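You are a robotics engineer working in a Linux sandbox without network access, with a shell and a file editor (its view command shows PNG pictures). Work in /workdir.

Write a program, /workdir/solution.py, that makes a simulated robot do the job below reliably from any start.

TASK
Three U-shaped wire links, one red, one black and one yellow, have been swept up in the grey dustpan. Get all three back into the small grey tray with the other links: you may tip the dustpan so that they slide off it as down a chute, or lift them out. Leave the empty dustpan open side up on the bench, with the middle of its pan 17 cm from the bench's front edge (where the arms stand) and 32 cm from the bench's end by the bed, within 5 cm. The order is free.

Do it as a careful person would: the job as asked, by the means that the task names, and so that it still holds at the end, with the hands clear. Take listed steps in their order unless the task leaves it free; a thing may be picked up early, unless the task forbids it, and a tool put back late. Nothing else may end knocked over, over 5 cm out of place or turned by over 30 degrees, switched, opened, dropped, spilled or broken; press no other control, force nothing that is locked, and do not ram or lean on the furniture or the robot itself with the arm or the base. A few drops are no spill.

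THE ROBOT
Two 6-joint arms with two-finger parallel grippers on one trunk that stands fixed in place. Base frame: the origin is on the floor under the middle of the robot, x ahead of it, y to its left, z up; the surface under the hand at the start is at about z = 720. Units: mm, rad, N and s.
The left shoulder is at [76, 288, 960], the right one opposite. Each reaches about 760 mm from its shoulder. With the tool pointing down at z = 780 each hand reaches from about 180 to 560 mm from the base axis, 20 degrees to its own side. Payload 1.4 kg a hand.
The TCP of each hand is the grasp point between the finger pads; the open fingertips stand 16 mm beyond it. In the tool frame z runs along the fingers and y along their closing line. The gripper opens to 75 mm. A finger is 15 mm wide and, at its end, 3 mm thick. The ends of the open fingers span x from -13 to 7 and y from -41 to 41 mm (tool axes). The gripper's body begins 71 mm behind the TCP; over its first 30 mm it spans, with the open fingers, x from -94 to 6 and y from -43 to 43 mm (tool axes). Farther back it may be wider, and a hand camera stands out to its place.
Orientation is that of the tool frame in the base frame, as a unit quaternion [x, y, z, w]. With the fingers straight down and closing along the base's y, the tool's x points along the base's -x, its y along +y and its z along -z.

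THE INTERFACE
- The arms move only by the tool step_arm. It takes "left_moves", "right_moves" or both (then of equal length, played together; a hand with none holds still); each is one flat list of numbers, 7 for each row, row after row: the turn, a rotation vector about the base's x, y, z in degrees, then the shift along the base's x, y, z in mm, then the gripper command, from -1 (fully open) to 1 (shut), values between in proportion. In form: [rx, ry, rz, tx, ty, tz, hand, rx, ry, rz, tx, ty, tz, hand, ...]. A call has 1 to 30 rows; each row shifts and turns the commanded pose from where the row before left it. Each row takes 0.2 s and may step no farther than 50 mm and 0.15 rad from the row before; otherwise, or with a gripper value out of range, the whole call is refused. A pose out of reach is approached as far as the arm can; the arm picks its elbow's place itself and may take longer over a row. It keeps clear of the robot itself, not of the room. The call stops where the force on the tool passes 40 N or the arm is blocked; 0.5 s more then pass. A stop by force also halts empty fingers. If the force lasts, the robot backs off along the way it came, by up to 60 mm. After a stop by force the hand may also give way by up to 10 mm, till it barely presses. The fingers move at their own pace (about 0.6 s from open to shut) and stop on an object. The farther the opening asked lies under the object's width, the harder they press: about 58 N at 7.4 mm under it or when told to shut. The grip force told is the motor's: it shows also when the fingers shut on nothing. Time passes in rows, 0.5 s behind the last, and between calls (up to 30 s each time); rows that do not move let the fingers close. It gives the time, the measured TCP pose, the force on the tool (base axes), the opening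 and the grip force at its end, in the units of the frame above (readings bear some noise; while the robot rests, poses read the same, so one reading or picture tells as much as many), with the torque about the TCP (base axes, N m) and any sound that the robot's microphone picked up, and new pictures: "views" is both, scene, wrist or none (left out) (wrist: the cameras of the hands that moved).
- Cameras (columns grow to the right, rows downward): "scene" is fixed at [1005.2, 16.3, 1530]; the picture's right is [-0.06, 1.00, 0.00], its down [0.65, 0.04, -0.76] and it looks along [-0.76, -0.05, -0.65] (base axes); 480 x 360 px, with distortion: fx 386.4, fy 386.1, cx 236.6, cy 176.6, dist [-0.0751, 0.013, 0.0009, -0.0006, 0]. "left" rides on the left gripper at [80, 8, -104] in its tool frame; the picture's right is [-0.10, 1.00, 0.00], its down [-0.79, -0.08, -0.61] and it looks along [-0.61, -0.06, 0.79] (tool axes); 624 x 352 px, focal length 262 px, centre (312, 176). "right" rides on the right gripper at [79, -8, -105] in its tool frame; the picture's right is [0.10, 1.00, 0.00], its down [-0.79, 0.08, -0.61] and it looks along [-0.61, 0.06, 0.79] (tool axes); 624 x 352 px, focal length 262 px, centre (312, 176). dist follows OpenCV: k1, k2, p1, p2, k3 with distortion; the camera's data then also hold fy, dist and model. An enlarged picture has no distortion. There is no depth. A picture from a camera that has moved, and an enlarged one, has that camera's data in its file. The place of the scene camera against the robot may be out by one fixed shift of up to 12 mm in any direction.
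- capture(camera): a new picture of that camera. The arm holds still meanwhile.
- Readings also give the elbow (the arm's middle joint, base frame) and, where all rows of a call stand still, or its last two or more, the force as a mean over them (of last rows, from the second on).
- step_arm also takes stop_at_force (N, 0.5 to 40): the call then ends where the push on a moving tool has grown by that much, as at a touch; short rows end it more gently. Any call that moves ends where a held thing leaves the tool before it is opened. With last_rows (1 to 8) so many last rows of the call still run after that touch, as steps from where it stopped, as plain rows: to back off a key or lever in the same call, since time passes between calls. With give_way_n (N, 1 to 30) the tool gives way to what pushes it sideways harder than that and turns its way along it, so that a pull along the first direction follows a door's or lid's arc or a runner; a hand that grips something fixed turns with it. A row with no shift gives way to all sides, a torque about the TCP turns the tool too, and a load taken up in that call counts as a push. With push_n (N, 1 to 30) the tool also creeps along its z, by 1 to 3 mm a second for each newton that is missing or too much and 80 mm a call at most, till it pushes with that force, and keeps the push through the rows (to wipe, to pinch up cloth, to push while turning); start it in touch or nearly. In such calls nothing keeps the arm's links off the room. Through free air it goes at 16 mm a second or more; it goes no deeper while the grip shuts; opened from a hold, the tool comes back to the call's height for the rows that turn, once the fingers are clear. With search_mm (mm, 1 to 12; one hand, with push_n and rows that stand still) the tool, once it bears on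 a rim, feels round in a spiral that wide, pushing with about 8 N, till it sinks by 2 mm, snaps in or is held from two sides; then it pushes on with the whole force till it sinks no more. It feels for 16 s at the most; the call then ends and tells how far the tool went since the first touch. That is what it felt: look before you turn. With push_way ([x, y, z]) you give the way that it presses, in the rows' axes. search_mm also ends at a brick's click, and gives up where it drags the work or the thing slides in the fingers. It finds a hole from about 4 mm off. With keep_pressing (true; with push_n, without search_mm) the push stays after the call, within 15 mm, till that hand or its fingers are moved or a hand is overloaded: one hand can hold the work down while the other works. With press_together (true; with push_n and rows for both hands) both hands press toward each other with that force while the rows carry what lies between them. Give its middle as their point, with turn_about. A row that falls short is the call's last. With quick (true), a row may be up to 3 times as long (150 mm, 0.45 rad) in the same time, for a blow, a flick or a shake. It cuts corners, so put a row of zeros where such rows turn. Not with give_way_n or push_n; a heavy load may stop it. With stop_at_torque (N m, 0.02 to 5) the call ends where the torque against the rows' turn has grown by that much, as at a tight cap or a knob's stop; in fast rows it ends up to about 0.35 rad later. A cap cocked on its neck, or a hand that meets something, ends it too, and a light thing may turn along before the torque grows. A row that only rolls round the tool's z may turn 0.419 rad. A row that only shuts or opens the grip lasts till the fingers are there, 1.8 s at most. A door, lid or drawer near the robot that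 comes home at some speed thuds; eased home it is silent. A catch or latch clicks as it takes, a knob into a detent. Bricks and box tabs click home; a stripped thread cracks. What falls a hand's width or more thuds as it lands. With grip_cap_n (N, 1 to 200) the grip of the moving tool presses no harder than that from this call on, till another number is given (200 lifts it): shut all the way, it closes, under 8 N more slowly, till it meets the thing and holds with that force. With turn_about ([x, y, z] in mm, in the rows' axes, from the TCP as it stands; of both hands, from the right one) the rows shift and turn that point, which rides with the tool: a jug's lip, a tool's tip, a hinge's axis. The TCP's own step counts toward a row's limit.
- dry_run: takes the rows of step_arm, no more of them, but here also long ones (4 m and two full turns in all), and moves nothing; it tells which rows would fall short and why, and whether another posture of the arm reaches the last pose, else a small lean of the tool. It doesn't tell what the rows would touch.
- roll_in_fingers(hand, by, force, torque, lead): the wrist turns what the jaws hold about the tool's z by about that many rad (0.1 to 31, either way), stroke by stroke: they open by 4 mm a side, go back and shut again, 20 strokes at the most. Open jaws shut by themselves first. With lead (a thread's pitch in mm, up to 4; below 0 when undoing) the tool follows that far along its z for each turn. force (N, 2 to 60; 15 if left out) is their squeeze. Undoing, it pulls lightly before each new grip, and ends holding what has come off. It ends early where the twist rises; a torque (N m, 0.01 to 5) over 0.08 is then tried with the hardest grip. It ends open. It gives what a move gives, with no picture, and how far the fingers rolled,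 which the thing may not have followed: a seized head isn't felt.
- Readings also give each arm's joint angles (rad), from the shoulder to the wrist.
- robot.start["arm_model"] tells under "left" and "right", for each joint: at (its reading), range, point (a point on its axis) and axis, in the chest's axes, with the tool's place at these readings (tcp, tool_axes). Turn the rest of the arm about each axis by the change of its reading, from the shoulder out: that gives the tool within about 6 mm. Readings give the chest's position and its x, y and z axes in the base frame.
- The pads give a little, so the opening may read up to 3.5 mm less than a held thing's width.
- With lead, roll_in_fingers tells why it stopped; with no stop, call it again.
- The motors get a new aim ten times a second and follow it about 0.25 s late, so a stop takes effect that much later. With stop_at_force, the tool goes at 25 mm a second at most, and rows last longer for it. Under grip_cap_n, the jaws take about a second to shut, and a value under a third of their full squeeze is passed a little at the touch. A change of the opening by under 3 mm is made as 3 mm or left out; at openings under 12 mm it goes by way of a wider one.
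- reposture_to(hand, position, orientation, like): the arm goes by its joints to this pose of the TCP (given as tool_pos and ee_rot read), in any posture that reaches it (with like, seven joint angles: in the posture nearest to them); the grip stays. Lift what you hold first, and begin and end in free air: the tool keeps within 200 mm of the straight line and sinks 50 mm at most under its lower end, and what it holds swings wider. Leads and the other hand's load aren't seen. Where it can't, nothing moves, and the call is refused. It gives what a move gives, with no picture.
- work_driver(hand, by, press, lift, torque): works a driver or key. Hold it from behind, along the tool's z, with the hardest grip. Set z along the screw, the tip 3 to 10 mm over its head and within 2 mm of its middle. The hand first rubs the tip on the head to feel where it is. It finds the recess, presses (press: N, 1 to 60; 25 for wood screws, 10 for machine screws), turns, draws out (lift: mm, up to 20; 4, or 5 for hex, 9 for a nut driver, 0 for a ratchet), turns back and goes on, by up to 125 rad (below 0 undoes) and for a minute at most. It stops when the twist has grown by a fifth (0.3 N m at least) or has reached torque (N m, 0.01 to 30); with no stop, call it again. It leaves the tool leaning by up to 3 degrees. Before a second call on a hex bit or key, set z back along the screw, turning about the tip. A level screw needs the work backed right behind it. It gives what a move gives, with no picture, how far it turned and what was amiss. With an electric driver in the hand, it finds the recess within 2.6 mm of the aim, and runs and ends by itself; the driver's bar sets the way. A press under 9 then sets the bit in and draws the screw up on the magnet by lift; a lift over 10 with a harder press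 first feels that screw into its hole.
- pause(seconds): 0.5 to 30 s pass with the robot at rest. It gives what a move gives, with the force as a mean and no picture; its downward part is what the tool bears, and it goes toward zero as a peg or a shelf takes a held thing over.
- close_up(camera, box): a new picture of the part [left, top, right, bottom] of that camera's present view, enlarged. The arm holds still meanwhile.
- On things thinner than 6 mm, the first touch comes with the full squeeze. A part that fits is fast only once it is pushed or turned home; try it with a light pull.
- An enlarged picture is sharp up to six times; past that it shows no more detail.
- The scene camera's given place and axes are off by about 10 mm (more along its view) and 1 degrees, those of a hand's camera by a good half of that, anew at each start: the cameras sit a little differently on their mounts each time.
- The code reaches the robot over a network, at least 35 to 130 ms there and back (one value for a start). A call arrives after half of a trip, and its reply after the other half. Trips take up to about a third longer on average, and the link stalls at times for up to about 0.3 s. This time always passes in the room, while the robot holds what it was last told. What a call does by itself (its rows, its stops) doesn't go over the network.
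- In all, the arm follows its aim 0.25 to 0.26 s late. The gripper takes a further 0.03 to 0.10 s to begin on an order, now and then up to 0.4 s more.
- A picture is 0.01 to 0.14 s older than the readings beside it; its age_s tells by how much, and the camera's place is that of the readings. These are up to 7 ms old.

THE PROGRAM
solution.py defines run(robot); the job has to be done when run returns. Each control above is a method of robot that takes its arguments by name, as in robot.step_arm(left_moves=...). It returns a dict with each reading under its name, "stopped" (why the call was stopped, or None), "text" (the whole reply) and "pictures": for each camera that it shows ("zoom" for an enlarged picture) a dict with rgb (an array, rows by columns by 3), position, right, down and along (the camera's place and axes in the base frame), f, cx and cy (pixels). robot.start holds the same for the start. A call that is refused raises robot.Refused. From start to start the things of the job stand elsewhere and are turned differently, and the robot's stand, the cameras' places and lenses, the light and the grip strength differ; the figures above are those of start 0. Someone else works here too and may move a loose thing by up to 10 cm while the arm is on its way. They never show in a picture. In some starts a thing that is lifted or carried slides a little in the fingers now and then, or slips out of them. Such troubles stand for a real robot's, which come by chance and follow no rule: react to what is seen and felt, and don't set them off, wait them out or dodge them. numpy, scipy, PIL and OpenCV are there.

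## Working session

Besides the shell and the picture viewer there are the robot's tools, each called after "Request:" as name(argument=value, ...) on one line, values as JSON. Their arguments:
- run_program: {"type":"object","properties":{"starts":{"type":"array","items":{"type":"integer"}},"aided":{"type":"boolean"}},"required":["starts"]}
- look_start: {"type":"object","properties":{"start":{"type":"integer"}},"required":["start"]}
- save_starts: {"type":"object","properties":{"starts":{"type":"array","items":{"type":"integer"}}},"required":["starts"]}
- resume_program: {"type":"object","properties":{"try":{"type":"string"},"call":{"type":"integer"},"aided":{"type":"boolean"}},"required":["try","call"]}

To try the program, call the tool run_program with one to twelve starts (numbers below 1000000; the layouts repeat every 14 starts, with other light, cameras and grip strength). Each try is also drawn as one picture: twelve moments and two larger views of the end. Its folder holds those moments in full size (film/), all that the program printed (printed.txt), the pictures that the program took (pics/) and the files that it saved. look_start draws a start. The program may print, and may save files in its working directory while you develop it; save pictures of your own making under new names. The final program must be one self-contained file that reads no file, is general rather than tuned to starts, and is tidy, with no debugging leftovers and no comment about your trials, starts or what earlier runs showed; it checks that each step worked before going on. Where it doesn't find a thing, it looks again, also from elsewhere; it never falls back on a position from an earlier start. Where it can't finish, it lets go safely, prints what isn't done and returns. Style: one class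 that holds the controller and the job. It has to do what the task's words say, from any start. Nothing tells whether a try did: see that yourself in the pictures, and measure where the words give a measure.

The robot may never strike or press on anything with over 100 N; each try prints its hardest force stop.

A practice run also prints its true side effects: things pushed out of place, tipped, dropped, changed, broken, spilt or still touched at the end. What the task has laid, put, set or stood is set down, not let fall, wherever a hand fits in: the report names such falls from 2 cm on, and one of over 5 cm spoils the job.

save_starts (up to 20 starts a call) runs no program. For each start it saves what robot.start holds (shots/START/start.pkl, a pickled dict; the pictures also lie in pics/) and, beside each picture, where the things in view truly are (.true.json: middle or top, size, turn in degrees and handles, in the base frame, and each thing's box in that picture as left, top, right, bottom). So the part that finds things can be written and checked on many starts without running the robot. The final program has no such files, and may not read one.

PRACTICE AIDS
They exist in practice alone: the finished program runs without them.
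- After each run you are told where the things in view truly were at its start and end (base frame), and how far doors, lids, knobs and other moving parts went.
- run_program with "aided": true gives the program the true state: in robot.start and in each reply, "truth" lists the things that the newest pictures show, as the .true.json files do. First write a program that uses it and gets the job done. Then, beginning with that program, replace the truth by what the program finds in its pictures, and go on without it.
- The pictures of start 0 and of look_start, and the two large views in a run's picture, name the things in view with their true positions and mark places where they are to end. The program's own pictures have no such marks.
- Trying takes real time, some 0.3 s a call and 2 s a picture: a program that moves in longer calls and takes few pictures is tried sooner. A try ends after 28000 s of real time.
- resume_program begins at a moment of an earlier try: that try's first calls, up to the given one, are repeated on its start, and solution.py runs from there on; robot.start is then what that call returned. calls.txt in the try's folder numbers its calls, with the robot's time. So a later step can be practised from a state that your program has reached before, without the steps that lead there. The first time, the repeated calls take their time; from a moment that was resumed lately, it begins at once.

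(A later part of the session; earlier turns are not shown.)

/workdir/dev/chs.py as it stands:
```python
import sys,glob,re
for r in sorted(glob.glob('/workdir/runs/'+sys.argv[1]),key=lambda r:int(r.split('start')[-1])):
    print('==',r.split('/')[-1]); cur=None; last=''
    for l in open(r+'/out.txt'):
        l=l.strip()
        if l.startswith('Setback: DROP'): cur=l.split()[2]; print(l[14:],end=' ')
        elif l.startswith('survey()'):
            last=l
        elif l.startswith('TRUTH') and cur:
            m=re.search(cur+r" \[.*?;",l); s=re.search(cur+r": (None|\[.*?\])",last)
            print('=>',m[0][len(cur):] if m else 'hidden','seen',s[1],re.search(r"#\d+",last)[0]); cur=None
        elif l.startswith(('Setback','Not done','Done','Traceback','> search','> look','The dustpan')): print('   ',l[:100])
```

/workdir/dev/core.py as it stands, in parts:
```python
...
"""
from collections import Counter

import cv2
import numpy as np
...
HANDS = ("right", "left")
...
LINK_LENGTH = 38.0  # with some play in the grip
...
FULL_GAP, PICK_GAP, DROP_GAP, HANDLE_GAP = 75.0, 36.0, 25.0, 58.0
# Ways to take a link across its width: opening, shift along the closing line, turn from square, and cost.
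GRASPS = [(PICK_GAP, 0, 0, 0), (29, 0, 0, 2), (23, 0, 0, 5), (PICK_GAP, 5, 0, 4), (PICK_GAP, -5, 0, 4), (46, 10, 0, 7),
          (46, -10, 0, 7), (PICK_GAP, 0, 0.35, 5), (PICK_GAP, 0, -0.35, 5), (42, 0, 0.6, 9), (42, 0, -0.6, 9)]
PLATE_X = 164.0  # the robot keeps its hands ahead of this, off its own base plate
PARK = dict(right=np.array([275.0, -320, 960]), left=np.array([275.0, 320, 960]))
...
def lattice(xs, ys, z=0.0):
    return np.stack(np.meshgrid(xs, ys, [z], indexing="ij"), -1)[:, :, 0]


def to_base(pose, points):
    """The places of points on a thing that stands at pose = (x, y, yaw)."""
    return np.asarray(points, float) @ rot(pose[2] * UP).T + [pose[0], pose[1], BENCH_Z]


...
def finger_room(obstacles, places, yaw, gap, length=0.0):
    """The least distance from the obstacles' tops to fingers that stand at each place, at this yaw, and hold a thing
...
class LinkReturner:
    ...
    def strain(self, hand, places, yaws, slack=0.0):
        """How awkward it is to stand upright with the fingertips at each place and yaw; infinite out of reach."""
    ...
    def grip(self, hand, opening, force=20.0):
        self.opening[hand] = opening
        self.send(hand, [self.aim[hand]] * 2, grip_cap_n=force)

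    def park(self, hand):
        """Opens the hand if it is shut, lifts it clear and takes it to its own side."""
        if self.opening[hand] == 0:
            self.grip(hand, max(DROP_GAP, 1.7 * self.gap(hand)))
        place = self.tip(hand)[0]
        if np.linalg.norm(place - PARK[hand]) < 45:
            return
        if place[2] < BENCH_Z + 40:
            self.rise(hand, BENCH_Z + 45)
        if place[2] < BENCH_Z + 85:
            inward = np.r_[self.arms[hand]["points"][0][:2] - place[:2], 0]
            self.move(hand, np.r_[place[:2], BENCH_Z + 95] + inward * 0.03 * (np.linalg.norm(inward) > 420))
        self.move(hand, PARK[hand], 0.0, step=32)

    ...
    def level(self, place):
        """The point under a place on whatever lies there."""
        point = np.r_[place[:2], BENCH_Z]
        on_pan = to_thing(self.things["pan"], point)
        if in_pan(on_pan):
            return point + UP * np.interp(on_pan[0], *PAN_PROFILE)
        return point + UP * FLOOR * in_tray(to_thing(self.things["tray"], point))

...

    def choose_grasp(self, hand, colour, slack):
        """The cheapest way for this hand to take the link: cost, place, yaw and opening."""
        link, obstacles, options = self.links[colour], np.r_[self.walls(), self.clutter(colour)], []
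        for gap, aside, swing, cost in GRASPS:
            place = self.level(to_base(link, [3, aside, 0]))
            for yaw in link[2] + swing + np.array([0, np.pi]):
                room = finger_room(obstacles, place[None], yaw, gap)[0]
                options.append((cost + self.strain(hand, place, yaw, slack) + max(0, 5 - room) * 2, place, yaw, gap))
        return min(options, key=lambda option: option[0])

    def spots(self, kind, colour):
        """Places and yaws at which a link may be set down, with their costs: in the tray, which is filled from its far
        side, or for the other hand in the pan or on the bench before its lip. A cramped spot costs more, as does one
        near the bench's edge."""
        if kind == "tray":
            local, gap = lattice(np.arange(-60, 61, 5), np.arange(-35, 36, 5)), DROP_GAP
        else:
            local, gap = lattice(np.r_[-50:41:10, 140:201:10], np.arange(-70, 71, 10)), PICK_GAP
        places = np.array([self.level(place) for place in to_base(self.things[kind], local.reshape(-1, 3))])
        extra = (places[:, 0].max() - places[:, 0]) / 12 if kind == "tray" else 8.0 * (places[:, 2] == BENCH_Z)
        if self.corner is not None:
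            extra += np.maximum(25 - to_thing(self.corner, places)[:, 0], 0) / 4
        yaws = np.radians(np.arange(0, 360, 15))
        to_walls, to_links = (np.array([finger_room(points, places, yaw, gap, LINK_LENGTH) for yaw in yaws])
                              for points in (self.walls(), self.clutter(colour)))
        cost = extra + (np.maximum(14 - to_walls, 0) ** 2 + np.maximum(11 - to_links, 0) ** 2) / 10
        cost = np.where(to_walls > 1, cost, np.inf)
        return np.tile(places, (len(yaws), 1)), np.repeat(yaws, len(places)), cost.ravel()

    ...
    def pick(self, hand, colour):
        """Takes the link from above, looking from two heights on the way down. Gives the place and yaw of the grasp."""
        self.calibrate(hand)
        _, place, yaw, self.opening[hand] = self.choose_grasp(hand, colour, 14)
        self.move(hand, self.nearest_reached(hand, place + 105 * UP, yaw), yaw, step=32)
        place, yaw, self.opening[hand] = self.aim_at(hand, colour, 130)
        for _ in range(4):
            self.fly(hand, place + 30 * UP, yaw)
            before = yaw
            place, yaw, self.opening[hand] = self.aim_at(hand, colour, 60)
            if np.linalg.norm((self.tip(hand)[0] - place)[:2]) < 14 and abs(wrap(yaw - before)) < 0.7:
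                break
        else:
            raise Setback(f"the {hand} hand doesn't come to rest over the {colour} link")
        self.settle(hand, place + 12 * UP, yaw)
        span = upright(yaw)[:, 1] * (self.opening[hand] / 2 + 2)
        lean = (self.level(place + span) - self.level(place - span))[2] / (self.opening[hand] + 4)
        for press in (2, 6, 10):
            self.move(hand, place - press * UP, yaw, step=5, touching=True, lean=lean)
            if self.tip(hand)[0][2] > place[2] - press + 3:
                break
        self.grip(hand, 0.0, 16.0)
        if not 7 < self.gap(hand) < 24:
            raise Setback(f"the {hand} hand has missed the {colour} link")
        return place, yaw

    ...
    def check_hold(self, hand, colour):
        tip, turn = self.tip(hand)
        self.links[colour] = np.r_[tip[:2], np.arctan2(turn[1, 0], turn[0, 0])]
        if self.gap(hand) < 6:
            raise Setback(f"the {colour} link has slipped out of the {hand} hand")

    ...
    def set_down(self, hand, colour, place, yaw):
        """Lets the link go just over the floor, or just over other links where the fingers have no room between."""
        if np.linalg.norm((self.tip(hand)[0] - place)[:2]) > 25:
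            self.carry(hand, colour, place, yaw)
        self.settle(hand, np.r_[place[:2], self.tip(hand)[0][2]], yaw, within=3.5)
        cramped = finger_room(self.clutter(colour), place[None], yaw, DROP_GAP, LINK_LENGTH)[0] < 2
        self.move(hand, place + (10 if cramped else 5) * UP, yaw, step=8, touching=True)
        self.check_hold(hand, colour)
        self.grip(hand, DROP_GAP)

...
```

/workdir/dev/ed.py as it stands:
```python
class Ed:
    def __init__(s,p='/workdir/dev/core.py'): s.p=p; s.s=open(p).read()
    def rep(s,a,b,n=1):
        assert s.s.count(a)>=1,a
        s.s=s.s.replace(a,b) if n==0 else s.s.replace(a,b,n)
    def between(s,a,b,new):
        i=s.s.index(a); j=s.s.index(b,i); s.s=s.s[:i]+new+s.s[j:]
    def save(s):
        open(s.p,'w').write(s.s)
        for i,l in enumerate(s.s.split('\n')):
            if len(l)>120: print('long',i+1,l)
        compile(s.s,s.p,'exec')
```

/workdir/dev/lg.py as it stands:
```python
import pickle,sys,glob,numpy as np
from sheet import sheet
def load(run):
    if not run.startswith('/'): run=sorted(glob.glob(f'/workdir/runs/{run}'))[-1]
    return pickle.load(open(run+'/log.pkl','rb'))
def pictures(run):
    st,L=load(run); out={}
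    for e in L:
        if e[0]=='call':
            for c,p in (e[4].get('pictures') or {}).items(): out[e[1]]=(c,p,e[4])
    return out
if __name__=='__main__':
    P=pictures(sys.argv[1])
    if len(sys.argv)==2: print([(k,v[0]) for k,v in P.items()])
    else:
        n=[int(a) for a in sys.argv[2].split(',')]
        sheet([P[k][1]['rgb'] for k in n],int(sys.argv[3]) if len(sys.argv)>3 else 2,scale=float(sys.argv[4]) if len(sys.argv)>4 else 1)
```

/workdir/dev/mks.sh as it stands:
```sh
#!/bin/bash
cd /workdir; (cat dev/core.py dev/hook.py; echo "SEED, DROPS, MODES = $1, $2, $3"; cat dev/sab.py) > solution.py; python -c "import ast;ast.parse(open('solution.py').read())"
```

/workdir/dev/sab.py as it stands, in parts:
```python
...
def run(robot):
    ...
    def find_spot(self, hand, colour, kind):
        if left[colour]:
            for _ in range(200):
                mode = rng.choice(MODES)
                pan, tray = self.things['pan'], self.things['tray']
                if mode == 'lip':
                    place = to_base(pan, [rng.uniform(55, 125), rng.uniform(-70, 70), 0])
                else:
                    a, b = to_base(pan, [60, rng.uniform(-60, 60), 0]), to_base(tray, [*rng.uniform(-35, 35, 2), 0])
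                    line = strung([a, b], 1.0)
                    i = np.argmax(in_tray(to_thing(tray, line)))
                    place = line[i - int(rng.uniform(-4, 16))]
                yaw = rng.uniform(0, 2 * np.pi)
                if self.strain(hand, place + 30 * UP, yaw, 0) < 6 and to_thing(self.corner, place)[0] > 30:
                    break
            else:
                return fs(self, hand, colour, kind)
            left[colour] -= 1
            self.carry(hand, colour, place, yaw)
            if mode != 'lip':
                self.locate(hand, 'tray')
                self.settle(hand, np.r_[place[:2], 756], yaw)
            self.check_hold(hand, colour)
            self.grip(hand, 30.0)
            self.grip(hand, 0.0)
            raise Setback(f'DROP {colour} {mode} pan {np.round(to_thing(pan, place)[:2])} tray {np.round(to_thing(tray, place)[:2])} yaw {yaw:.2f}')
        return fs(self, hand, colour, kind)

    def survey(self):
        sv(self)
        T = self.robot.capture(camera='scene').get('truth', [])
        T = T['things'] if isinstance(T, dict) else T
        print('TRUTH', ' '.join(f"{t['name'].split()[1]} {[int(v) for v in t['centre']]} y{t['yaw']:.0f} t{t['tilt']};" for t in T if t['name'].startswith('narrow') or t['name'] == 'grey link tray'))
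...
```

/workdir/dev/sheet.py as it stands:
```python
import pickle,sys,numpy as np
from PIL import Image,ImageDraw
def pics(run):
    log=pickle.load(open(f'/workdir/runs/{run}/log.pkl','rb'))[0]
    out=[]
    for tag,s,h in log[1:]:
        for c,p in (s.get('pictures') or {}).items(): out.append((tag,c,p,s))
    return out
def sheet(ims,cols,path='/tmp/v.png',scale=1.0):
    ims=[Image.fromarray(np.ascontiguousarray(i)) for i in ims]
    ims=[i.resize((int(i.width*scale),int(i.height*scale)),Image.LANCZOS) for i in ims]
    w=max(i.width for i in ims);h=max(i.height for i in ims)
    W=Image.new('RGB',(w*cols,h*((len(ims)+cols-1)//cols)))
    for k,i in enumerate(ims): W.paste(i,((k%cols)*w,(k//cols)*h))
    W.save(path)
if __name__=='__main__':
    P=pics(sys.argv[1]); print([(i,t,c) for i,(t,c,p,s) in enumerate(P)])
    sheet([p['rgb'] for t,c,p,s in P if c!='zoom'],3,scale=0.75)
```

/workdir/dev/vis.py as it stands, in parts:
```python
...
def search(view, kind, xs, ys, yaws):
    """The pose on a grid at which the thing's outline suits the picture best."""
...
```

View /tmp/v.png

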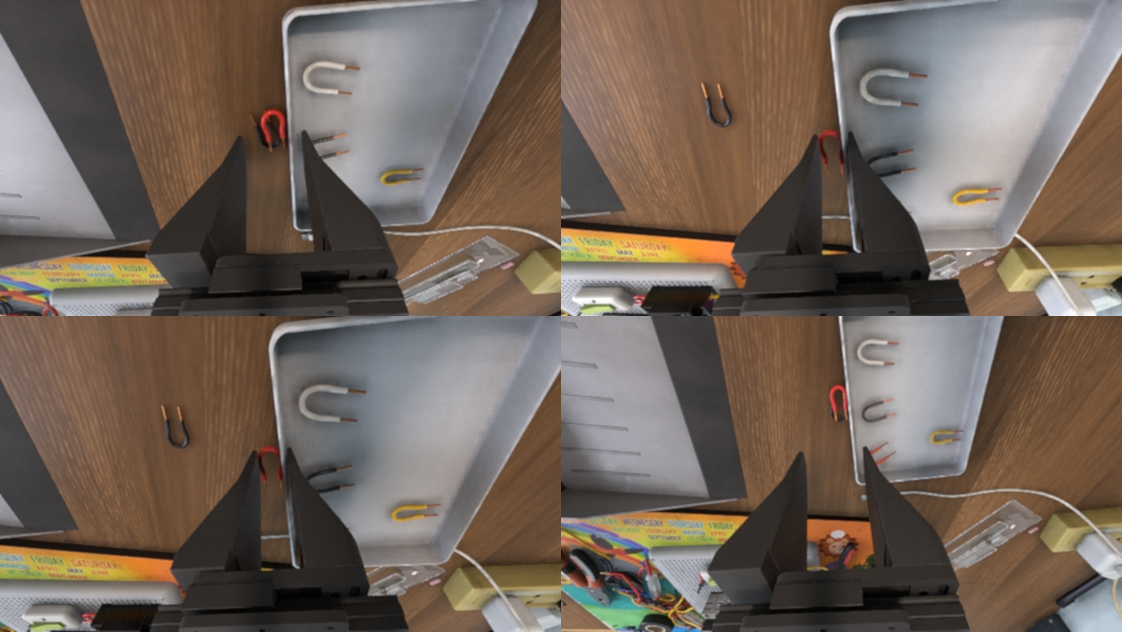

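```bash
cd /workdir/dev; python - <<'E'
from ed import Ed
e=Ed()
e.between("# Ways to take a link across","PLATE_X =","""# Ways to take a link, each with its cost: the turn from square across it, the play between the open fingers, and how
# far these stand off its middle.
SWINGS = {0: 0, 0.35: 5, -0.35: 5, 0.7: 14, -0.7: 14, 1.2: 22, -1.2: 22, np.pi / 2: 20}
PLAYS = {21: 0, 14: 2, 8: 5}
SLIDES = {0: 0, 4.5: 3, -4.5: 3}
""")
e.rep("from collections import Counter\n","from collections import Counter\nfrom itertools import product\n")
e.between('    def choose_grasp(self','    def spots(','''    def choose_grasp(self, hand, colour, slack):
        """The cheapest way for this hand to take the link: cost, place, yaw and opening. The fingers keep off the
        walls, the farther the more often they have failed."""
        link, walls, clutter, options = self.links[colour], self.walls(), self.clutter(colour), []
        wanted = 7 + min(self.failures[colour, hand], 3)
        for swing, play, slide, flip in product(SWINGS, PLAYS, SLIDES, (0, np.pi)):
            cos, sin, yaw = np.cos(swing), np.sin(swing), link[2] + swing + flip
            place, gap = self.level(to_base(link, [(3 + slide) * cos, slide * sin, 0])), 15 + 18 * abs(sin) + play
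            to_walls, to_links = (finger_room(points, place[None], yaw, gap)[0] for points in (walls, clutter))
            cost = SWINGS[swing] + PLAYS[play] + SLIDES[slide] + self.strain(hand, place, yaw, slack)
            cost += max(0, wanted - to_walls) ** 2 + 2 * max(0, 5 - to_links) if to_walls > -2 else np.inf
            options.append((cost, place, yaw, gap))
        return min(options, key=lambda option: option[0])

''')
e.rep("""            local, gap = lattice(np.r_[-50:41:10, 140:201:10], np.arange(-70, 71, 10)), PICK_GAP
""","""            local, gap = lattice(np.r_[-50:41:10, 140:201:10], np.arange(-70, 71, 10)), PICK_GAP
        gap = max(gap, *(self.release_gap(hand) for hand in HANDS if self.opening[hand] == 0), 0)
""")
e.rep('''    def park(self, hand):
        """Opens the hand if it is shut, lifts it clear and takes it to its own side."""
        if self.opening[hand] == 0:
            self.grip(hand, max(DROP_GAP, 1.7 * self.gap(hand)))
''','''    def release_gap(self, hand):
        """The opening that frees what the hand holds."""
        return max(DROP_GAP, self.gap(hand) + 10)

    def park(self, hand):
        """Opens the hand if it is shut, lifts it clear and takes it to its own side."""
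        if self.opening[hand] == 0:
            self.grip(hand, self.release_gap(hand))
''')
e.rep("        if not 7 < self.gap(hand) < 24:\n","        if not 7 < self.gap(hand) < 37:\n")
e.rep("place[None], yaw, DROP_GAP, LINK_LENGTH)[0] < 2","place[None], yaw, self.release_gap(hand), LINK_LENGTH)[0] < 2")
e.rep("""        self.check_hold(hand, colour)
        self.grip(hand, DROP_GAP)
""","""        self.check_hold(hand, colour)
        self.grip(hand, self.release_gap(hand))
""")
e.save()
e=Ed('/workdir/dev/sab.py')
e.rep("self.grip(hand, 30.0)","self.grip(hand, self.gap(hand) + 15)")
e.rep("rng.uniform(-4, 16)","rng.uniform(-2, 12)")
e.rep("            if mode != 'lip':","            if mode != 'lip' and rng.random() < 2:")
open(e.p,'w').write(e.s)
e=Ed('/workdir/dev/chs.py')
e.between("        elif l.startswith('survey()'):","        elif l.startswith(('Setback'","""        elif l.startswith('TRUTH'): last=l
        elif l.startswith('survey()') and cur:
            m=re.search(cur+r" \\[.*?;",last); s=re.search(cur+r": (None|\\[.*?\\])",l)
            print('=>',m[0][len(cur):] if m else 'hidden','seen',s[1],re.search(r"#\\d+",l)[0], re.search(r"link \\[.*?;",last)[0][4:]); cur=None
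        elif l.startswith('grip') and ', 16.00)' in l and 'gap 15' not in l: print('   ',l)
""")
open(e.p,'w').write(e.s)
E
./mks.sh 2 2 "['rim']"
```

```text
(no output)
```

Request:
run_program(starts=[5,7,9,13], aided=true)

```text
start 5: the program ran to its end; ended at 276 s after 154 calls; force stops 0; side effects: none; picture: runs/016_start5/film.png
truly, at the start (base frame, mm): narrow red wire link middle [400.0, -74.0, 725.0], turned -90.0 degrees; grey link tray middle [350.0, 225.0, 731.0], turned -96.0 degrees; narrow black wire link middle [350.0, -54.0, 725.0], turned -90.0 degrees; narrow yellow wire link middle [300.0, -74.0, 725.0], turned -90.0 degrees; dustpan middle [350.0, -118.0, 752.0], turned 90.0 degrees; bench front top [300.0, 50.0, 720.0], turned -90.0 degrees; wide orange wire link middle [313.0, 170.0, 725.0], turned 29.0 degrees; wide grey wire link middle [317.0, 222.0, 725.0], turned 6.0 degrees; wide white wire link middle [323.0, 274.0, 725.0], turned -17.0 degrees; charging cable plug middle [458.0, 211.0, 723.0], turned -78.0 degrees; breaker lever middle [588.0, 101.0, 779.0], turned to -22.0 degrees (shut -22.0, open 22.0); 8 cm straight yellow wire middle [570.0, -185.0, 732.0]; yellow feed lead middle [626.0, 113.0, 780.0]; green rocker switch middle [600.0, 9.0, 765.0], turned to -8.0 degrees (shut -8.0, open 8.0); white charging cable middle [451.0, 399.0, 749.0]; 8 cm gently bent dark blue wire middle [614.0, -181.0, 731.0]
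truly, at the end (base frame, mm): narrow red wire link middle [361.0, 154.0, 725.0], turned -7.0 degrees; grey link tray middle [350.0, 225.0, 731.0], turned -96.0 degrees; narrow black wire link middle [381.0, 164.0, 727.0], turned 12.0 degrees; narrow yellow wire link middle [328.0, 154.0, 725.0], turned -178.0 degrees; dustpan middle [334.0, -241.0, 752.0], turned 90.0 degrees; bench front top [300.0, 50.0, 720.0], turned -90.0 degrees; wide white wire link middle [323.0, 274.0, 725.0], turned -17.0 degrees; wide grey wire link middle [317.0, 222.0, 725.0], turned 6.0 degrees; wide orange wire link middle [312.0, 170.0, 725.0], turned 28.0 degrees; white charging cable middle [451.0, 399.0, 749.0]; charging cable plug middle [458.0, 211.0, 723.0], turned -78.0 degrees; white charger middle [490.0, 519.0, 771.0], turned -77.0 degrees; empty blister pack middle [553.0, 392.0, 725.0], turned -28.0 degrees; 8 cm straight yellow wire middle [570.0, -185.0, 732.0]; power strip middle [478.0, 572.0, 735.0], turned -77.0 degrees; black lamp cord middle [296.0, 651.0, 738.0]
truly, parts that move: breaker lever turns from -22 (shut) to 22 (open) degrees: -22 at the start, -22 to -22 on the way, -22 at the end; green rocker switch turns from -8 (shut) to 8 (open) degrees: -8 at the start, -8 to -8 on the way, -8 at the end; long-nose pliers handle turns from 0 (shut) to 32 (open) degrees: 4 at the start, 4 to 4 on the way, 4 at the end; combination pliers handle turns from 0 (shut) to 32 (open) degrees: 0 at the start, 0 to 0 on the way, 0 at the end
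Done: the three links lie in the tray and the dustpan stands in its place.
 calls 154 time 272.1

start 7: the program ran to its end; ended at 481 s after 242 calls; force stops 0; side effects: none; picture: runs/016_start7/film.png
truly, at the start (base frame, mm): narrow red wire link middle [400.0, -24.0, 725.0], turned -90.0 degrees; grey link tray middle [332.0, 282.0, 731.0], turned 9.0 degrees; narrow black wire link middle [350.0, -4.0, 725.0], turned -90.0 degrees; narrow yellow wire link middle [300.0, -24.0, 725.0], turned -90.0 degrees; dustpan middle [350.0, -68.0, 752.0], turned 90.0 degrees; bench front top [300.0, 100.0, 720.0], turned -90.0 degrees; wide white wire link middle [291.0, 243.0, 725.0], turned 88.0 degrees; wide grey wire link middle [343.0, 251.0, 725.0], turned 111.0 degrees; wide orange wire link middle [395.0, 260.0, 725.0], turned 134.0 degrees; charging cable plug middle [458.0, 261.0, 723.0], turned -78.0 degrees; breaker lever middle [588.0, 151.0, 779.0], turned to -22.0 degrees (shut -22.0, open 22.0); 8 cm straight yellow wire middle [570.0, -135.0, 732.0]; green rocker switch middle [600.0, 59.0, 765.0], turned to -8.0 degrees (shut -8.0, open 8.0); yellow feed lead middle [626.0, 163.0, 780.0]; red switch lead middle [608.0, 88.0, 752.0]; 8 cm gently bent dark blue wire middle [614.0, -131.0, 731.0]
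truly, at the end (base frame, mm): narrow red wire link middle [347.0, 300.0, 725.0], turned 17.0 degrees; grey link tray middle [332.0, 282.0, 731.0], turned 9.0 degrees; narrow black wire link middle [354.0, 208.0, 721.0], turned 45.0 degrees; narrow yellow wire link middle [372.0, 304.0, 725.0], turned -75.0 degrees; dustpan middle [338.0, -186.0, 752.0], turned 91.0 degrees; bench front top [300.0, 100.0, 720.0], turned -90.0 degrees; wide white wire link middle [291.0, 243.0, 725.0], turned 88.0 degrees; wide grey wire link middle [343.0, 251.0, 725.0], turned 111.0 degrees; wide orange wire link middle [395.0, 260.0, 725.0], turned 134.0 degrees; charging cable plug middle [458.0, 261.0, 723.0], turned -78.0 degrees; white charging cable middle [451.0, 449.0, 749.0]; feed lead breaker end middle [575.0, 184.0, 755.0], turned -82.0 degrees; empty blister pack middle [553.0, 442.0, 725.0], turned -28.0 degrees; white charger middle [490.0, 569.0, 771.0], turned -77.0 degrees; breaker lever middle [588.0, 151.0, 779.0], turned to -22.0 degrees (shut -22.0, open 22.0); pink plastic scrap middle [508.0, 518.0, 722.0], turned -30.0 degrees
truly, parts that move: breaker lever turns from -22 (shut) to 22 (open) degrees: -22 at the start, -22 to -22 on the way, -22 at the end; green rocker switch turns from -8 (shut) to 8 (open) degrees: -8 at the start, -8 to -8 on the way, -8 at the end; long-nose pliers handle turns from 0 (shut) to 32 (open) degrees: 4 at the start, 4 to 4 on the way, 4 at the end; combination pliers handle turns from 0 (shut) to 32 (open) degrees: 0 at the start, 0 to 0 on the way, 0 at the end
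Not done: the black link isn't found.
 calls 242 time 476.3

start 9: the program ran to its end; ended at 537 s after 313 calls; force stops 0; side effects: none; picture: runs/016_start9/film.png
truly, at the start (base frame, mm): narrow red wire link middle [450.0, -74.0, 725.0], turned -90.0 degrees; grey link tray middle [313.0, 254.0, 731.0], turned 110.0 degrees; narrow black wire link middle [400.0, -54.0, 725.0], turned -90.0 degrees; narrow yellow wire link middle [350.0, -74.0, 725.0], turned -90.0 degrees; dustpan middle [400.0, -118.0, 752.0], turned 90.0 degrees; bench front top [350.0, 50.0, 720.0], turned -90.0 degrees; wide white wire link middle [360.0, 222.0, 725.0], turned -171.0 degrees; wide grey wire link middle [341.0, 271.0, 725.0], turned -148.0 degrees; wide orange wire link middle [322.0, 320.0, 725.0], turned -125.0 degrees; charging cable plug middle [508.0, 211.0, 723.0], turned -78.0 degrees; 8 cm straight yellow wire middle [620.0, -185.0, 732.0]; 8 cm gently bent dark blue wire middle [664.0, -181.0, 731.0]; breaker lever middle [638.0, 101.0, 779.0], turned to -22.0 degrees (shut -22.0, open 22.0); green rocker switch middle [650.0, 9.0, 765.0], turned to -8.0 degrees (shut -8.0, open 8.0); 7 cm J-shaped black wire middle [698.0, -163.0, 735.0]; 5 cm straight red wire middle [695.0, -139.0, 731.0]
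truly, at the end (base frame, mm): narrow red wire link middle [277.0, 293.0, 725.0], turned -150.0 degrees; grey link tray middle [313.0, 254.0, 731.0], turned 110.0 degrees; narrow black wire link middle [299.0, 258.0, 725.0], turned -76.0 degrees; narrow yellow wire link middle [304.0, 211.0, 725.0], turned 98.0 degrees; dustpan middle [389.0, -231.0, 752.0], turned 91.0 degrees; bench front top [350.0, 50.0, 720.0], turned -90.0 degrees; wide orange wire link middle [322.0, 320.0, 725.0], turned -125.0 degrees; wide grey wire link middle [341.0, 271.0, 725.0], turned -148.0 degrees; wide white wire link middle [360.0, 222.0, 725.0], turned -171.0 degrees; white charging cable middle [501.0, 399.0, 749.0]; charging cable plug middle [508.0, 211.0, 723.0], turned -78.0 degrees; white charger middle [540.0, 519.0, 771.0], turned -77.0 degrees; left bench drawer middle [443.0, 377.0, 618.0], slid to 0.0 (shut 0.0, open 340.0); black lamp cord middle [346.0, 651.0, 738.0]; right bench drawer middle [443.0, -179.0, 618.0], slid to 0.0 (shut 0.0, open 340.0); empty blister pack middle [603.0, 392.0, 725.0], turned -28.0 degrees
truly, parts that move: breaker lever turns from -22 (shut) to 22 (open) degrees: -22 at the start, -22 to -22 on the way, -22 at the end; green rocker switch turns from -8 (shut) to 8 (open) degrees: -8 at the start, -8 to -8 on the way, -8 at the end; right bench drawer slides from 0 (shut) to 340 (open) mm: 0 at the start, 0 to 0 on the way, 0 at the end; left bench drawer slides from 0 (shut) to 340 (open) mm: 0 at the start, 0 to 0 on the way, 0 at the end; long-nose pliers handle turns from 0 (shut) to 32 (open) degrees: 4 at the start, 4 to 4 on the way, 4 at the end; power strip switch turns from -10 (shut) to 10 (open) degrees: 10 at the start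, 10 to 10 on the way, 10 at the end; combination pliers handle turns from 0 (shut) to 32 (open) degrees: 0 at the start, 0 to 0 on the way, 0 at the end
Done: the three links lie in the tray and the dustpan stands in its place.
 calls 313 time 533.0

start 13: the program ran to its end; ended at 348 s after 189 calls; force stops 0; side effects: none; picture: runs/016_start13/film.png
truly, at the start (base frame, mm): narrow red wire link middle [400.0, -73.0, 725.0], turned -90.0 degrees; grey link tray middle [305.0, 184.0, 731.0], turned -34.0 degrees; narrow black wire link middle [350.0, -54.0, 725.0], turned -90.0 degrees; narrow yellow wire link middle [300.0, -73.0, 725.0], turned -90.0 degrees; dustpan middle [350.0, -118.0, 752.0], turned 90.0 degrees; bench front top [300.0, 50.0, 720.0], turned -90.0 degrees; wide orange wire link middle [336.0, 125.0, 725.0], turned 91.0 degrees; wide grey wire link middle [292.0, 154.0, 725.0], turned 68.0 degrees; wide white wire link middle [249.0, 183.0, 725.0], turned 45.0 degrees; 8 cm straight yellow wire middle [570.0, -185.0, 732.0]; 8 cm gently bent dark blue wire middle [614.0, -181.0, 731.0]; large cross-head screwdriver middle [672.0, -334.0, 733.0], turned 2.0 degrees; combination pliers middle [662.0, -230.0, 737.0], turned -7.0 degrees; combination pliers handle middle [655.0, -215.0, 737.0], turned to 0.0 degrees (shut 0.0, open 32.0); 7 cm J-shaped black wire middle [648.0, -163.0, 735.0]; 11 cm hooked dark blue wire middle [658.0, -186.0, 734.0]
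truly, at the end (base frame, mm): narrow red wire link middle [333.0, 192.0, 725.0], turned 46.0 degrees; grey link tray middle [306.0, 186.0, 731.0], turned -34.0 degrees; narrow black wire link middle [350.0, 152.0, 727.0], turned -83.0 degrees; narrow yellow wire link middle [328.0, 132.0, 728.0], turned 145.0 degrees; dustpan middle [339.0, -246.0, 752.0], turned 90.0 degrees; bench front top [300.0, 50.0, 720.0], turned -90.0 degrees; wide white wire link middle [249.0, 185.0, 725.0], turned 45.0 degrees; white charging cable middle [451.0, 399.0, 749.0]; wide grey wire link middle [293.0, 155.0, 725.0], turned 68.0 degrees; wide orange wire link middle [337.0, 127.0, 725.0], turned 92.0 degrees; charging cable plug middle [458.0, 212.0, 723.0], turned -78.0 degrees; white charger middle [490.0, 519.0, 771.0], turned -77.0 degrees; empty blister pack middle [552.0, 392.0, 725.0], turned -28.0 degrees; power strip middle [478.0, 572.0, 735.0], turned -77.0 degrees; black plug middle [471.0, 601.0, 759.0], turned -77.0 degrees; 8 cm straight yellow wire middle [570.0, -185.0, 732.0]
truly, parts that move: combination pliers handle turns from 0 (shut) to 32 (open) degrees: 0 at the start, 0 to 0 on the way, 0 at the end; breaker lever turns from -22 (shut) to 22 (open) degrees: -22 at the start, -22 to -22 on the way, -22 at the end; green rocker switch turns from -8 (shut) to 8 (open) degrees: -8 at the start, -8 to -8 on the way, -8 at the end; long-nose pliers handle turns from 0 (shut) to 32 (open) degrees: 4 at the start, 4 to 4 on the way, 4 at the end
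Done: the three links lie in the tray and the dustpan stands in its place.
 calls 189 time 344.2
```

```bash
cd /workdir; python dev/chs.py '016_*' | sed -E 's/ rim pan \[[^]]*\]//'
```

```text
== 016_start5
yellow tray [-85.  -4.] yaw 4.32. =>  [328, 154, 725] y-178 t0; seen [333.1 141.4 0.031] #33  [350, 225, 731] y-96 t0;
black tray [-93.  -8.] yaw 0.76. =>  [370, 112, 721] y2 t0; seen [375.5 98.4 3.182] #57  [350, 225, 731] y-96 t0;
    grip(left, 0.00, 16.00) -> None gap 32.8 force 11.6 #65
black tray [-85. -24.] yaw 4.03. =>  [367, 138, 743] y-40 t1; seen [349.1 123.4 2.434] #82  [350, 225, 731] y-96 t0;
red tray [-85.  -3.] yaw 5.68. =>  [361, 154, 725] y-7 t0; seen [366.0 140.4 3.064] #136  [350, 225, 731] y-96 t0;
    The dustpan goes to its place.
    Done: the three links lie in the tray and the dustpan stands in its place.
== 016_start7
yellow tray [ -9. -64.] yaw 5.77. =>  [351, 185, 721] y19 t0; seen [349.2 194.9 3.453] #31  [332, 282, 731] y9 t0;
yellow tray [-11. -68.] yaw 4.87. =>  [331, 195, 721] y-85 t0; seen [329.2 204.9 1.657] #56  [332, 282, 731] y9 t0;
black tray [ -5. -69.] yaw 1.22.     > search_by_hand(black) #102
=>  [354, 208, 721] y44 t180; seen None #123  [332, 282, 731] y9 t0;
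red tray [ -5. -66.] yaw 4.60.     > search_by_hand(black) #148
=>  [343, 188, 723] y97 t172; seen [340.2 197.9 4.976] #169  [332, 282, 731] y9 t0;
red tray [-33. -63.] yaw 1.56. =>  [302, 177, 721] y17 t0; seen [297.8 187.4 3.412] #195  [332, 282, 731] y9 t0;
    The dustpan goes to its place.
    Not done: the black link isn't found.
== 016_start9
yellow tray [-84.   4.] yaw 1.08. =>  [361, 149, 721] y-20 t180; seen [361.2 133.5 2.841] #64  [313, 254, 731] y110 t0;
yellow tray [-93.   2.] yaw 0.37. =>  [348, 165, 721] y23 t180; seen [348.1 148.5 3.535] #86  [313, 254, 731] y110 t0;
    grip(left, 0.00, 16.00) -> None gap 31.6 force 15.9 #95
black tray [-89.  30.] yaw 5.49. =>  [309, 137, 721] y-85 t0; seen [307.9 120.8 1.685] #156  [313, 254, 731] y110 t0;
black tray [-92.   1.] yaw 4.21. =>  [357, 140, 721] y-103 t180; seen [354.8 124.2 1.329] #180  [313, 254, 731] y110 t0;
red tray [-95.   0.] yaw 4.53. =>  [351, 153, 721] y-170 t180; seen [352.2 138.5 0.186] #246  [313, 254, 731] y110 t0;
    grip(left, 0.00, 16.00) -> None gap 32.5 force 15.2 #254
red tray [-89.  25.] yaw 5.89. =>  [325, 131, 721] y-151 t0; seen [321.6 114.4 0.528] #270  [313, 254, 731] y110 t0;
    The dustpan goes to its place.
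    Done: the three links lie in the tray and the dustpan stands in its place.
== 016_start13
yellow tray [-92.  43.] yaw 0.15. =>  [356, 90, 721] y42 t180; seen [357.1 80.5 3.870] #31  [305, 184, 731] y-34 t0;
    grip(left, 0.00, 16.00) -> None gap 32.2 force 15.6 #38
yellow tray [-86.  33.] yaw 4.66. =>  [330, 129, 728] y142 t0; seen [326.6 120.2 5.626] #54  [304, 185, 731] y-34 t0;
black tray [-89.  55.] yaw 4.79. =>  [395, 88, 721] y-92 t0; seen [396.6 80.0 1.562] #77  [304, 185, 731] y-34 t0;
black tray [-85.  22.] yaw 5.94. =>  [349, 149, 727] y-84 t6; seen [347.1 141.6 1.642] #98  [305, 184, 731] y-34 t0;
red tray [-30.  66.] yaw 5.69. =>  [276, 106, 721] y-177 t180; seen [279.7 96.4 0.062] #125  [306, 186, 731] y-34 t0;
red tray [-44.  64.] yaw 4.81. =>  [317, 73, 721] y-102 t180; seen [318.4 64.7 1.346] #149  [306, 186, 731] y-34 t0;
    The dustpan goes to its place.
    Done: the three links lie in the tray and the dustpan stands in its place.
```

```bash
cd /workdir; awk '/DROP black rim/{f=1} f{print} /#123/{if(f&&/^survey/)exit}' runs/016_start7/out.txt | grep "find_link.*black" | cut -c1-140; awk '/DROP black rim/{n++} n==2{print} /DROP red/{exit}' runs/016_start5/out.txt | grep "find_link.*black\|^ move\|^ grip\|TRUTH" | cut -c1-150 | head -24; cd dev; python - <<'E'
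from lg import *
P=pictures('016_start7'); Q=pictures('016_start5')
print([(k,v[0]) for k,v in P.items() if 97<k<124],[(k,v[0]) for k,v in Q.items() if 76<k<92])
sheet([P[k][1]['rgb'] for k in (100,104,106)]+[Q[k][1]['rgb'] for k in (81,84,86) if k in Q],3,scale=0.8)
E
```

```text
 find_link(<view>, black, [345.0 6.636 723.5], 125, [345.0 6.636 1.563], <(537, 2)>) -> ([382.0 -30.4 1.503], 0.22) #100
 find_link(<view>, black, [326.2 290.9 723.5], 90, [345.0 6.636 1.563], <(537, 2)>) -> ([354.2 216.9 3.841], 0.52) #100
 find_link(<view>, black, [331.7 221.4 720.0], 130, [345.0 6.636 1.563], <(537, 2)>) -> ([349.7 217.4 3.885], 0.50) #101
 find_link(<view>, black, [336.0 204.0 720.0], 130, [345.0 6.636 1.563], <(537, 2)>) -> ([350.0 218.0 3.895], 0.52) #102
  find_link(<view>, black, [331.7 221.4 720.0], 150, [345.0 6.636 1.563], <(537, 2)>) -> ([346.7 218.4 3.881], 0.37) #104
  find_link(<view>, black, [331.7 221.4 720.0], 150, [345.0 6.636 1.563], <(537, 2)>) -> ([346.7 218.4 3.917], 0.41) #106
  find_link(<view>, black, [326.2 290.9 723.5], 150, [345.0 6.636 1.563], <(537, 2)>) -> ([487.2 258.9 4.723], 0.34) #109
  find_link(<view>, black, [326.2 290.9 723.5], 150, [345.0 6.636 1.563], <(537, 2)>) -> ([346.2 218.9 3.919], 0.47) #111
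  find_link(<view>, black, [346.2 218.9 720.0], 150, [345.0 6.636 1.563], <(537, 2)>) -> ([347.2 218.9 3.906], 0.47) #111
  find_link(<view>, black, [345.0 6.636 723.5], 150, [345.0 6.636 1.563], <(537, 2)>) -> ([490.0 -153.4 1.540], 0.34) #114
  find_link(<view>, black, [345.0 6.636 723.5], 150, [345.0 6.636 1.563], <(537, 2)>) -> ([501.0 167.6 4.723], 0.33) #116
  find_link(<view>, black, [336.0 204.0 720.0], 150, [345.0 6.636 1.563], <(537, 2)>) -> ([347.0 218.0 3.925], 0.42) #119
  find_link(<view>, black, [336.0 204.0 720.0], 150, [345.0 6.636 1.563], <(537, 2)>) -> ([347.0 218.0 3.901], 0.41) #121
 find_link(<view>, black, [361.0 -70.1 723.5], 125, [361.0 -70.1 1.571], <(578, 2)>) -> ([298.0 -179.1 4.842], 0.20) #79
 find_link(<view>, black, [354.1 212.4 723.5], 90, [361.0 -70.1 1.571], <(578, 2)>) -> ([349.1 124.4 2.445], 0.69) #79
 find_link(<view>, black, [369.1 125.4 723.5], 130, [361.0 -70.1 1.571], <(578, 2)>) -> ([349.1 123.4 2.434], 0.71) #80
 find_link(<view>, black, [357.5 126.4 720.0], 130, [361.0 -70.1 1.571], <(578, 2)>) -> ([344.5 123.4 2.447], 0.69) #81
TRUTH red [403, -73, 725] y-90 t0; link [350, 225, 731] y-96 t0; black [367, 138, 743] y-40 t1; yellow [328, 154, 725] y-178 t0;
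 move(right, [408.0 -85.1 828.5], 1.56) -> None err [0.8 1.1 1.6] F [-5.  -3.1 -1.6] gap 36.0 t 172.7 #92
 move(right, [409.0 -83.1 753.5], 1.57) -> None err [-2.1 -2.  -0. ] F [-2.6 -2.6  3.4] gap 36.0 t 176.0 #94
 move(right, [409.9 -83.1 735.5], 1.58, 15.00) -> None err [1.2 0.4 1.2] F [-2.6 -2.7  1.7] gap 36.0 t 178.4 #96
 move(right, [409.9 -83.1 721.5], 1.58) -> None err [2.2 1.1 8.1] F [0.6 0.2 5.9] gap 36.0 t 180.3 #97
 grip(right, 0.00, 16.00) -> None gap 15.2 force 15.3 #98
 move(right, [408.6 -83.1 737.5]) -> None err [ 0.3 -0.7 -0.8] F [ 0.4 -0.3 -1.6] gap 15.2 t 184.3 #99
 move(right, [341.0 -30.1 737.5], 1.57) -> None err [-0.9 -1.6 -3.2] F [ 3.1  2.3 -1.4] gap 15.2 t 186.3 #100
 move(right, [341.0 -30.1 731.8], 1.57, 15.00) -> None err [3.  5.  4.4] F [ 2.   0.5 -2.8] gap 15.2 t 188.6 #102
 move(right, [341.0 -30.1 731.8], 1.57, 15.00) -> None err [-1.9 -3.5 -0.9] F [-1.  -1.4  1.1] gap 15.2 t 189.7 #103
 move(right, [341.0 -30.1 731.8], 1.57, 15.00) -> None err [ 1.1  2.2 -1. ] F [ 1.1  1.  -0.5] gap 15.2 t 190.9 #104
 move(right, [341.0 -30.1 728.5], 1.57) -> None err [ 0.6 -1.   0.5] F [-0.3  1.5  2.7] gap 15.2 t 192.1 #105
 grip(right, 25.20) -> None gap 25.2 force 0.0 #106
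 find_link(<view>, black, [365.4 -70.6 723.5], 125, [365.4 -70.6 1.569], <(578, 2)>) -> ([322.4 -186.6 3.535], 0.21) #112
 find_link(<view>, black, [354.1 212.4 723.5], 90, [365.4 -70.6 1.569], <(578, 2)>) -> ([349.1 124.4 2.431], 0.69) #112
TRUTH red [337, -21, 726] y-90 t0; link [350, 225, 731] y-96 t0; black [367, 138, 743] y-40 t1; yellow [328, 154, 725] y-178 t0;
 move(left, [341.4 -31.6 828.5], 4.72) -> None err [ 1.1 -0.2 -0.2] F [-2.3  5.1 -0.5] gap 36.0 t 211.0 #114
 move(left, [343.4 -32.6 753.5], 4.73) -> None err [-1.   0.3  0.3] F [0.5 0.2 1.4] gap 36.0 t 214.0 #116
 move(left, [342.4 -32.6 735.5], 4.72, 15.00) -> None err [-0.7  0.1 -1.9] F [0.4 0.2 0. ] gap 36.0 t 216.4 #118
 move(left, [342.4 -32.6 721.5], 4.72) -> None err [0.6 1.3 6.5] F [-1.5  2.8  5.1] gap 36.0 t 218.2 #119
[(98, 'scene'), (99, 'zoom'), (100, 'zoom'), (101, 'zoom'), (102, 'zoom'), (104, 'left'), (106, 'left'), (109, 'left'), (111, 'left'), (114, 'left'), (116, 'left'), (119, 'left'), (121, 'left'), (123, 'scene')] [(77, 'scene'), (78, 'zoom'), (79, 'zoom'), (80, 'zoom'), (81, 'zoom'), (82, 'scene'), (84, 'right'), (86, 'right'), (89, 'right'), (91, 'right')]
```

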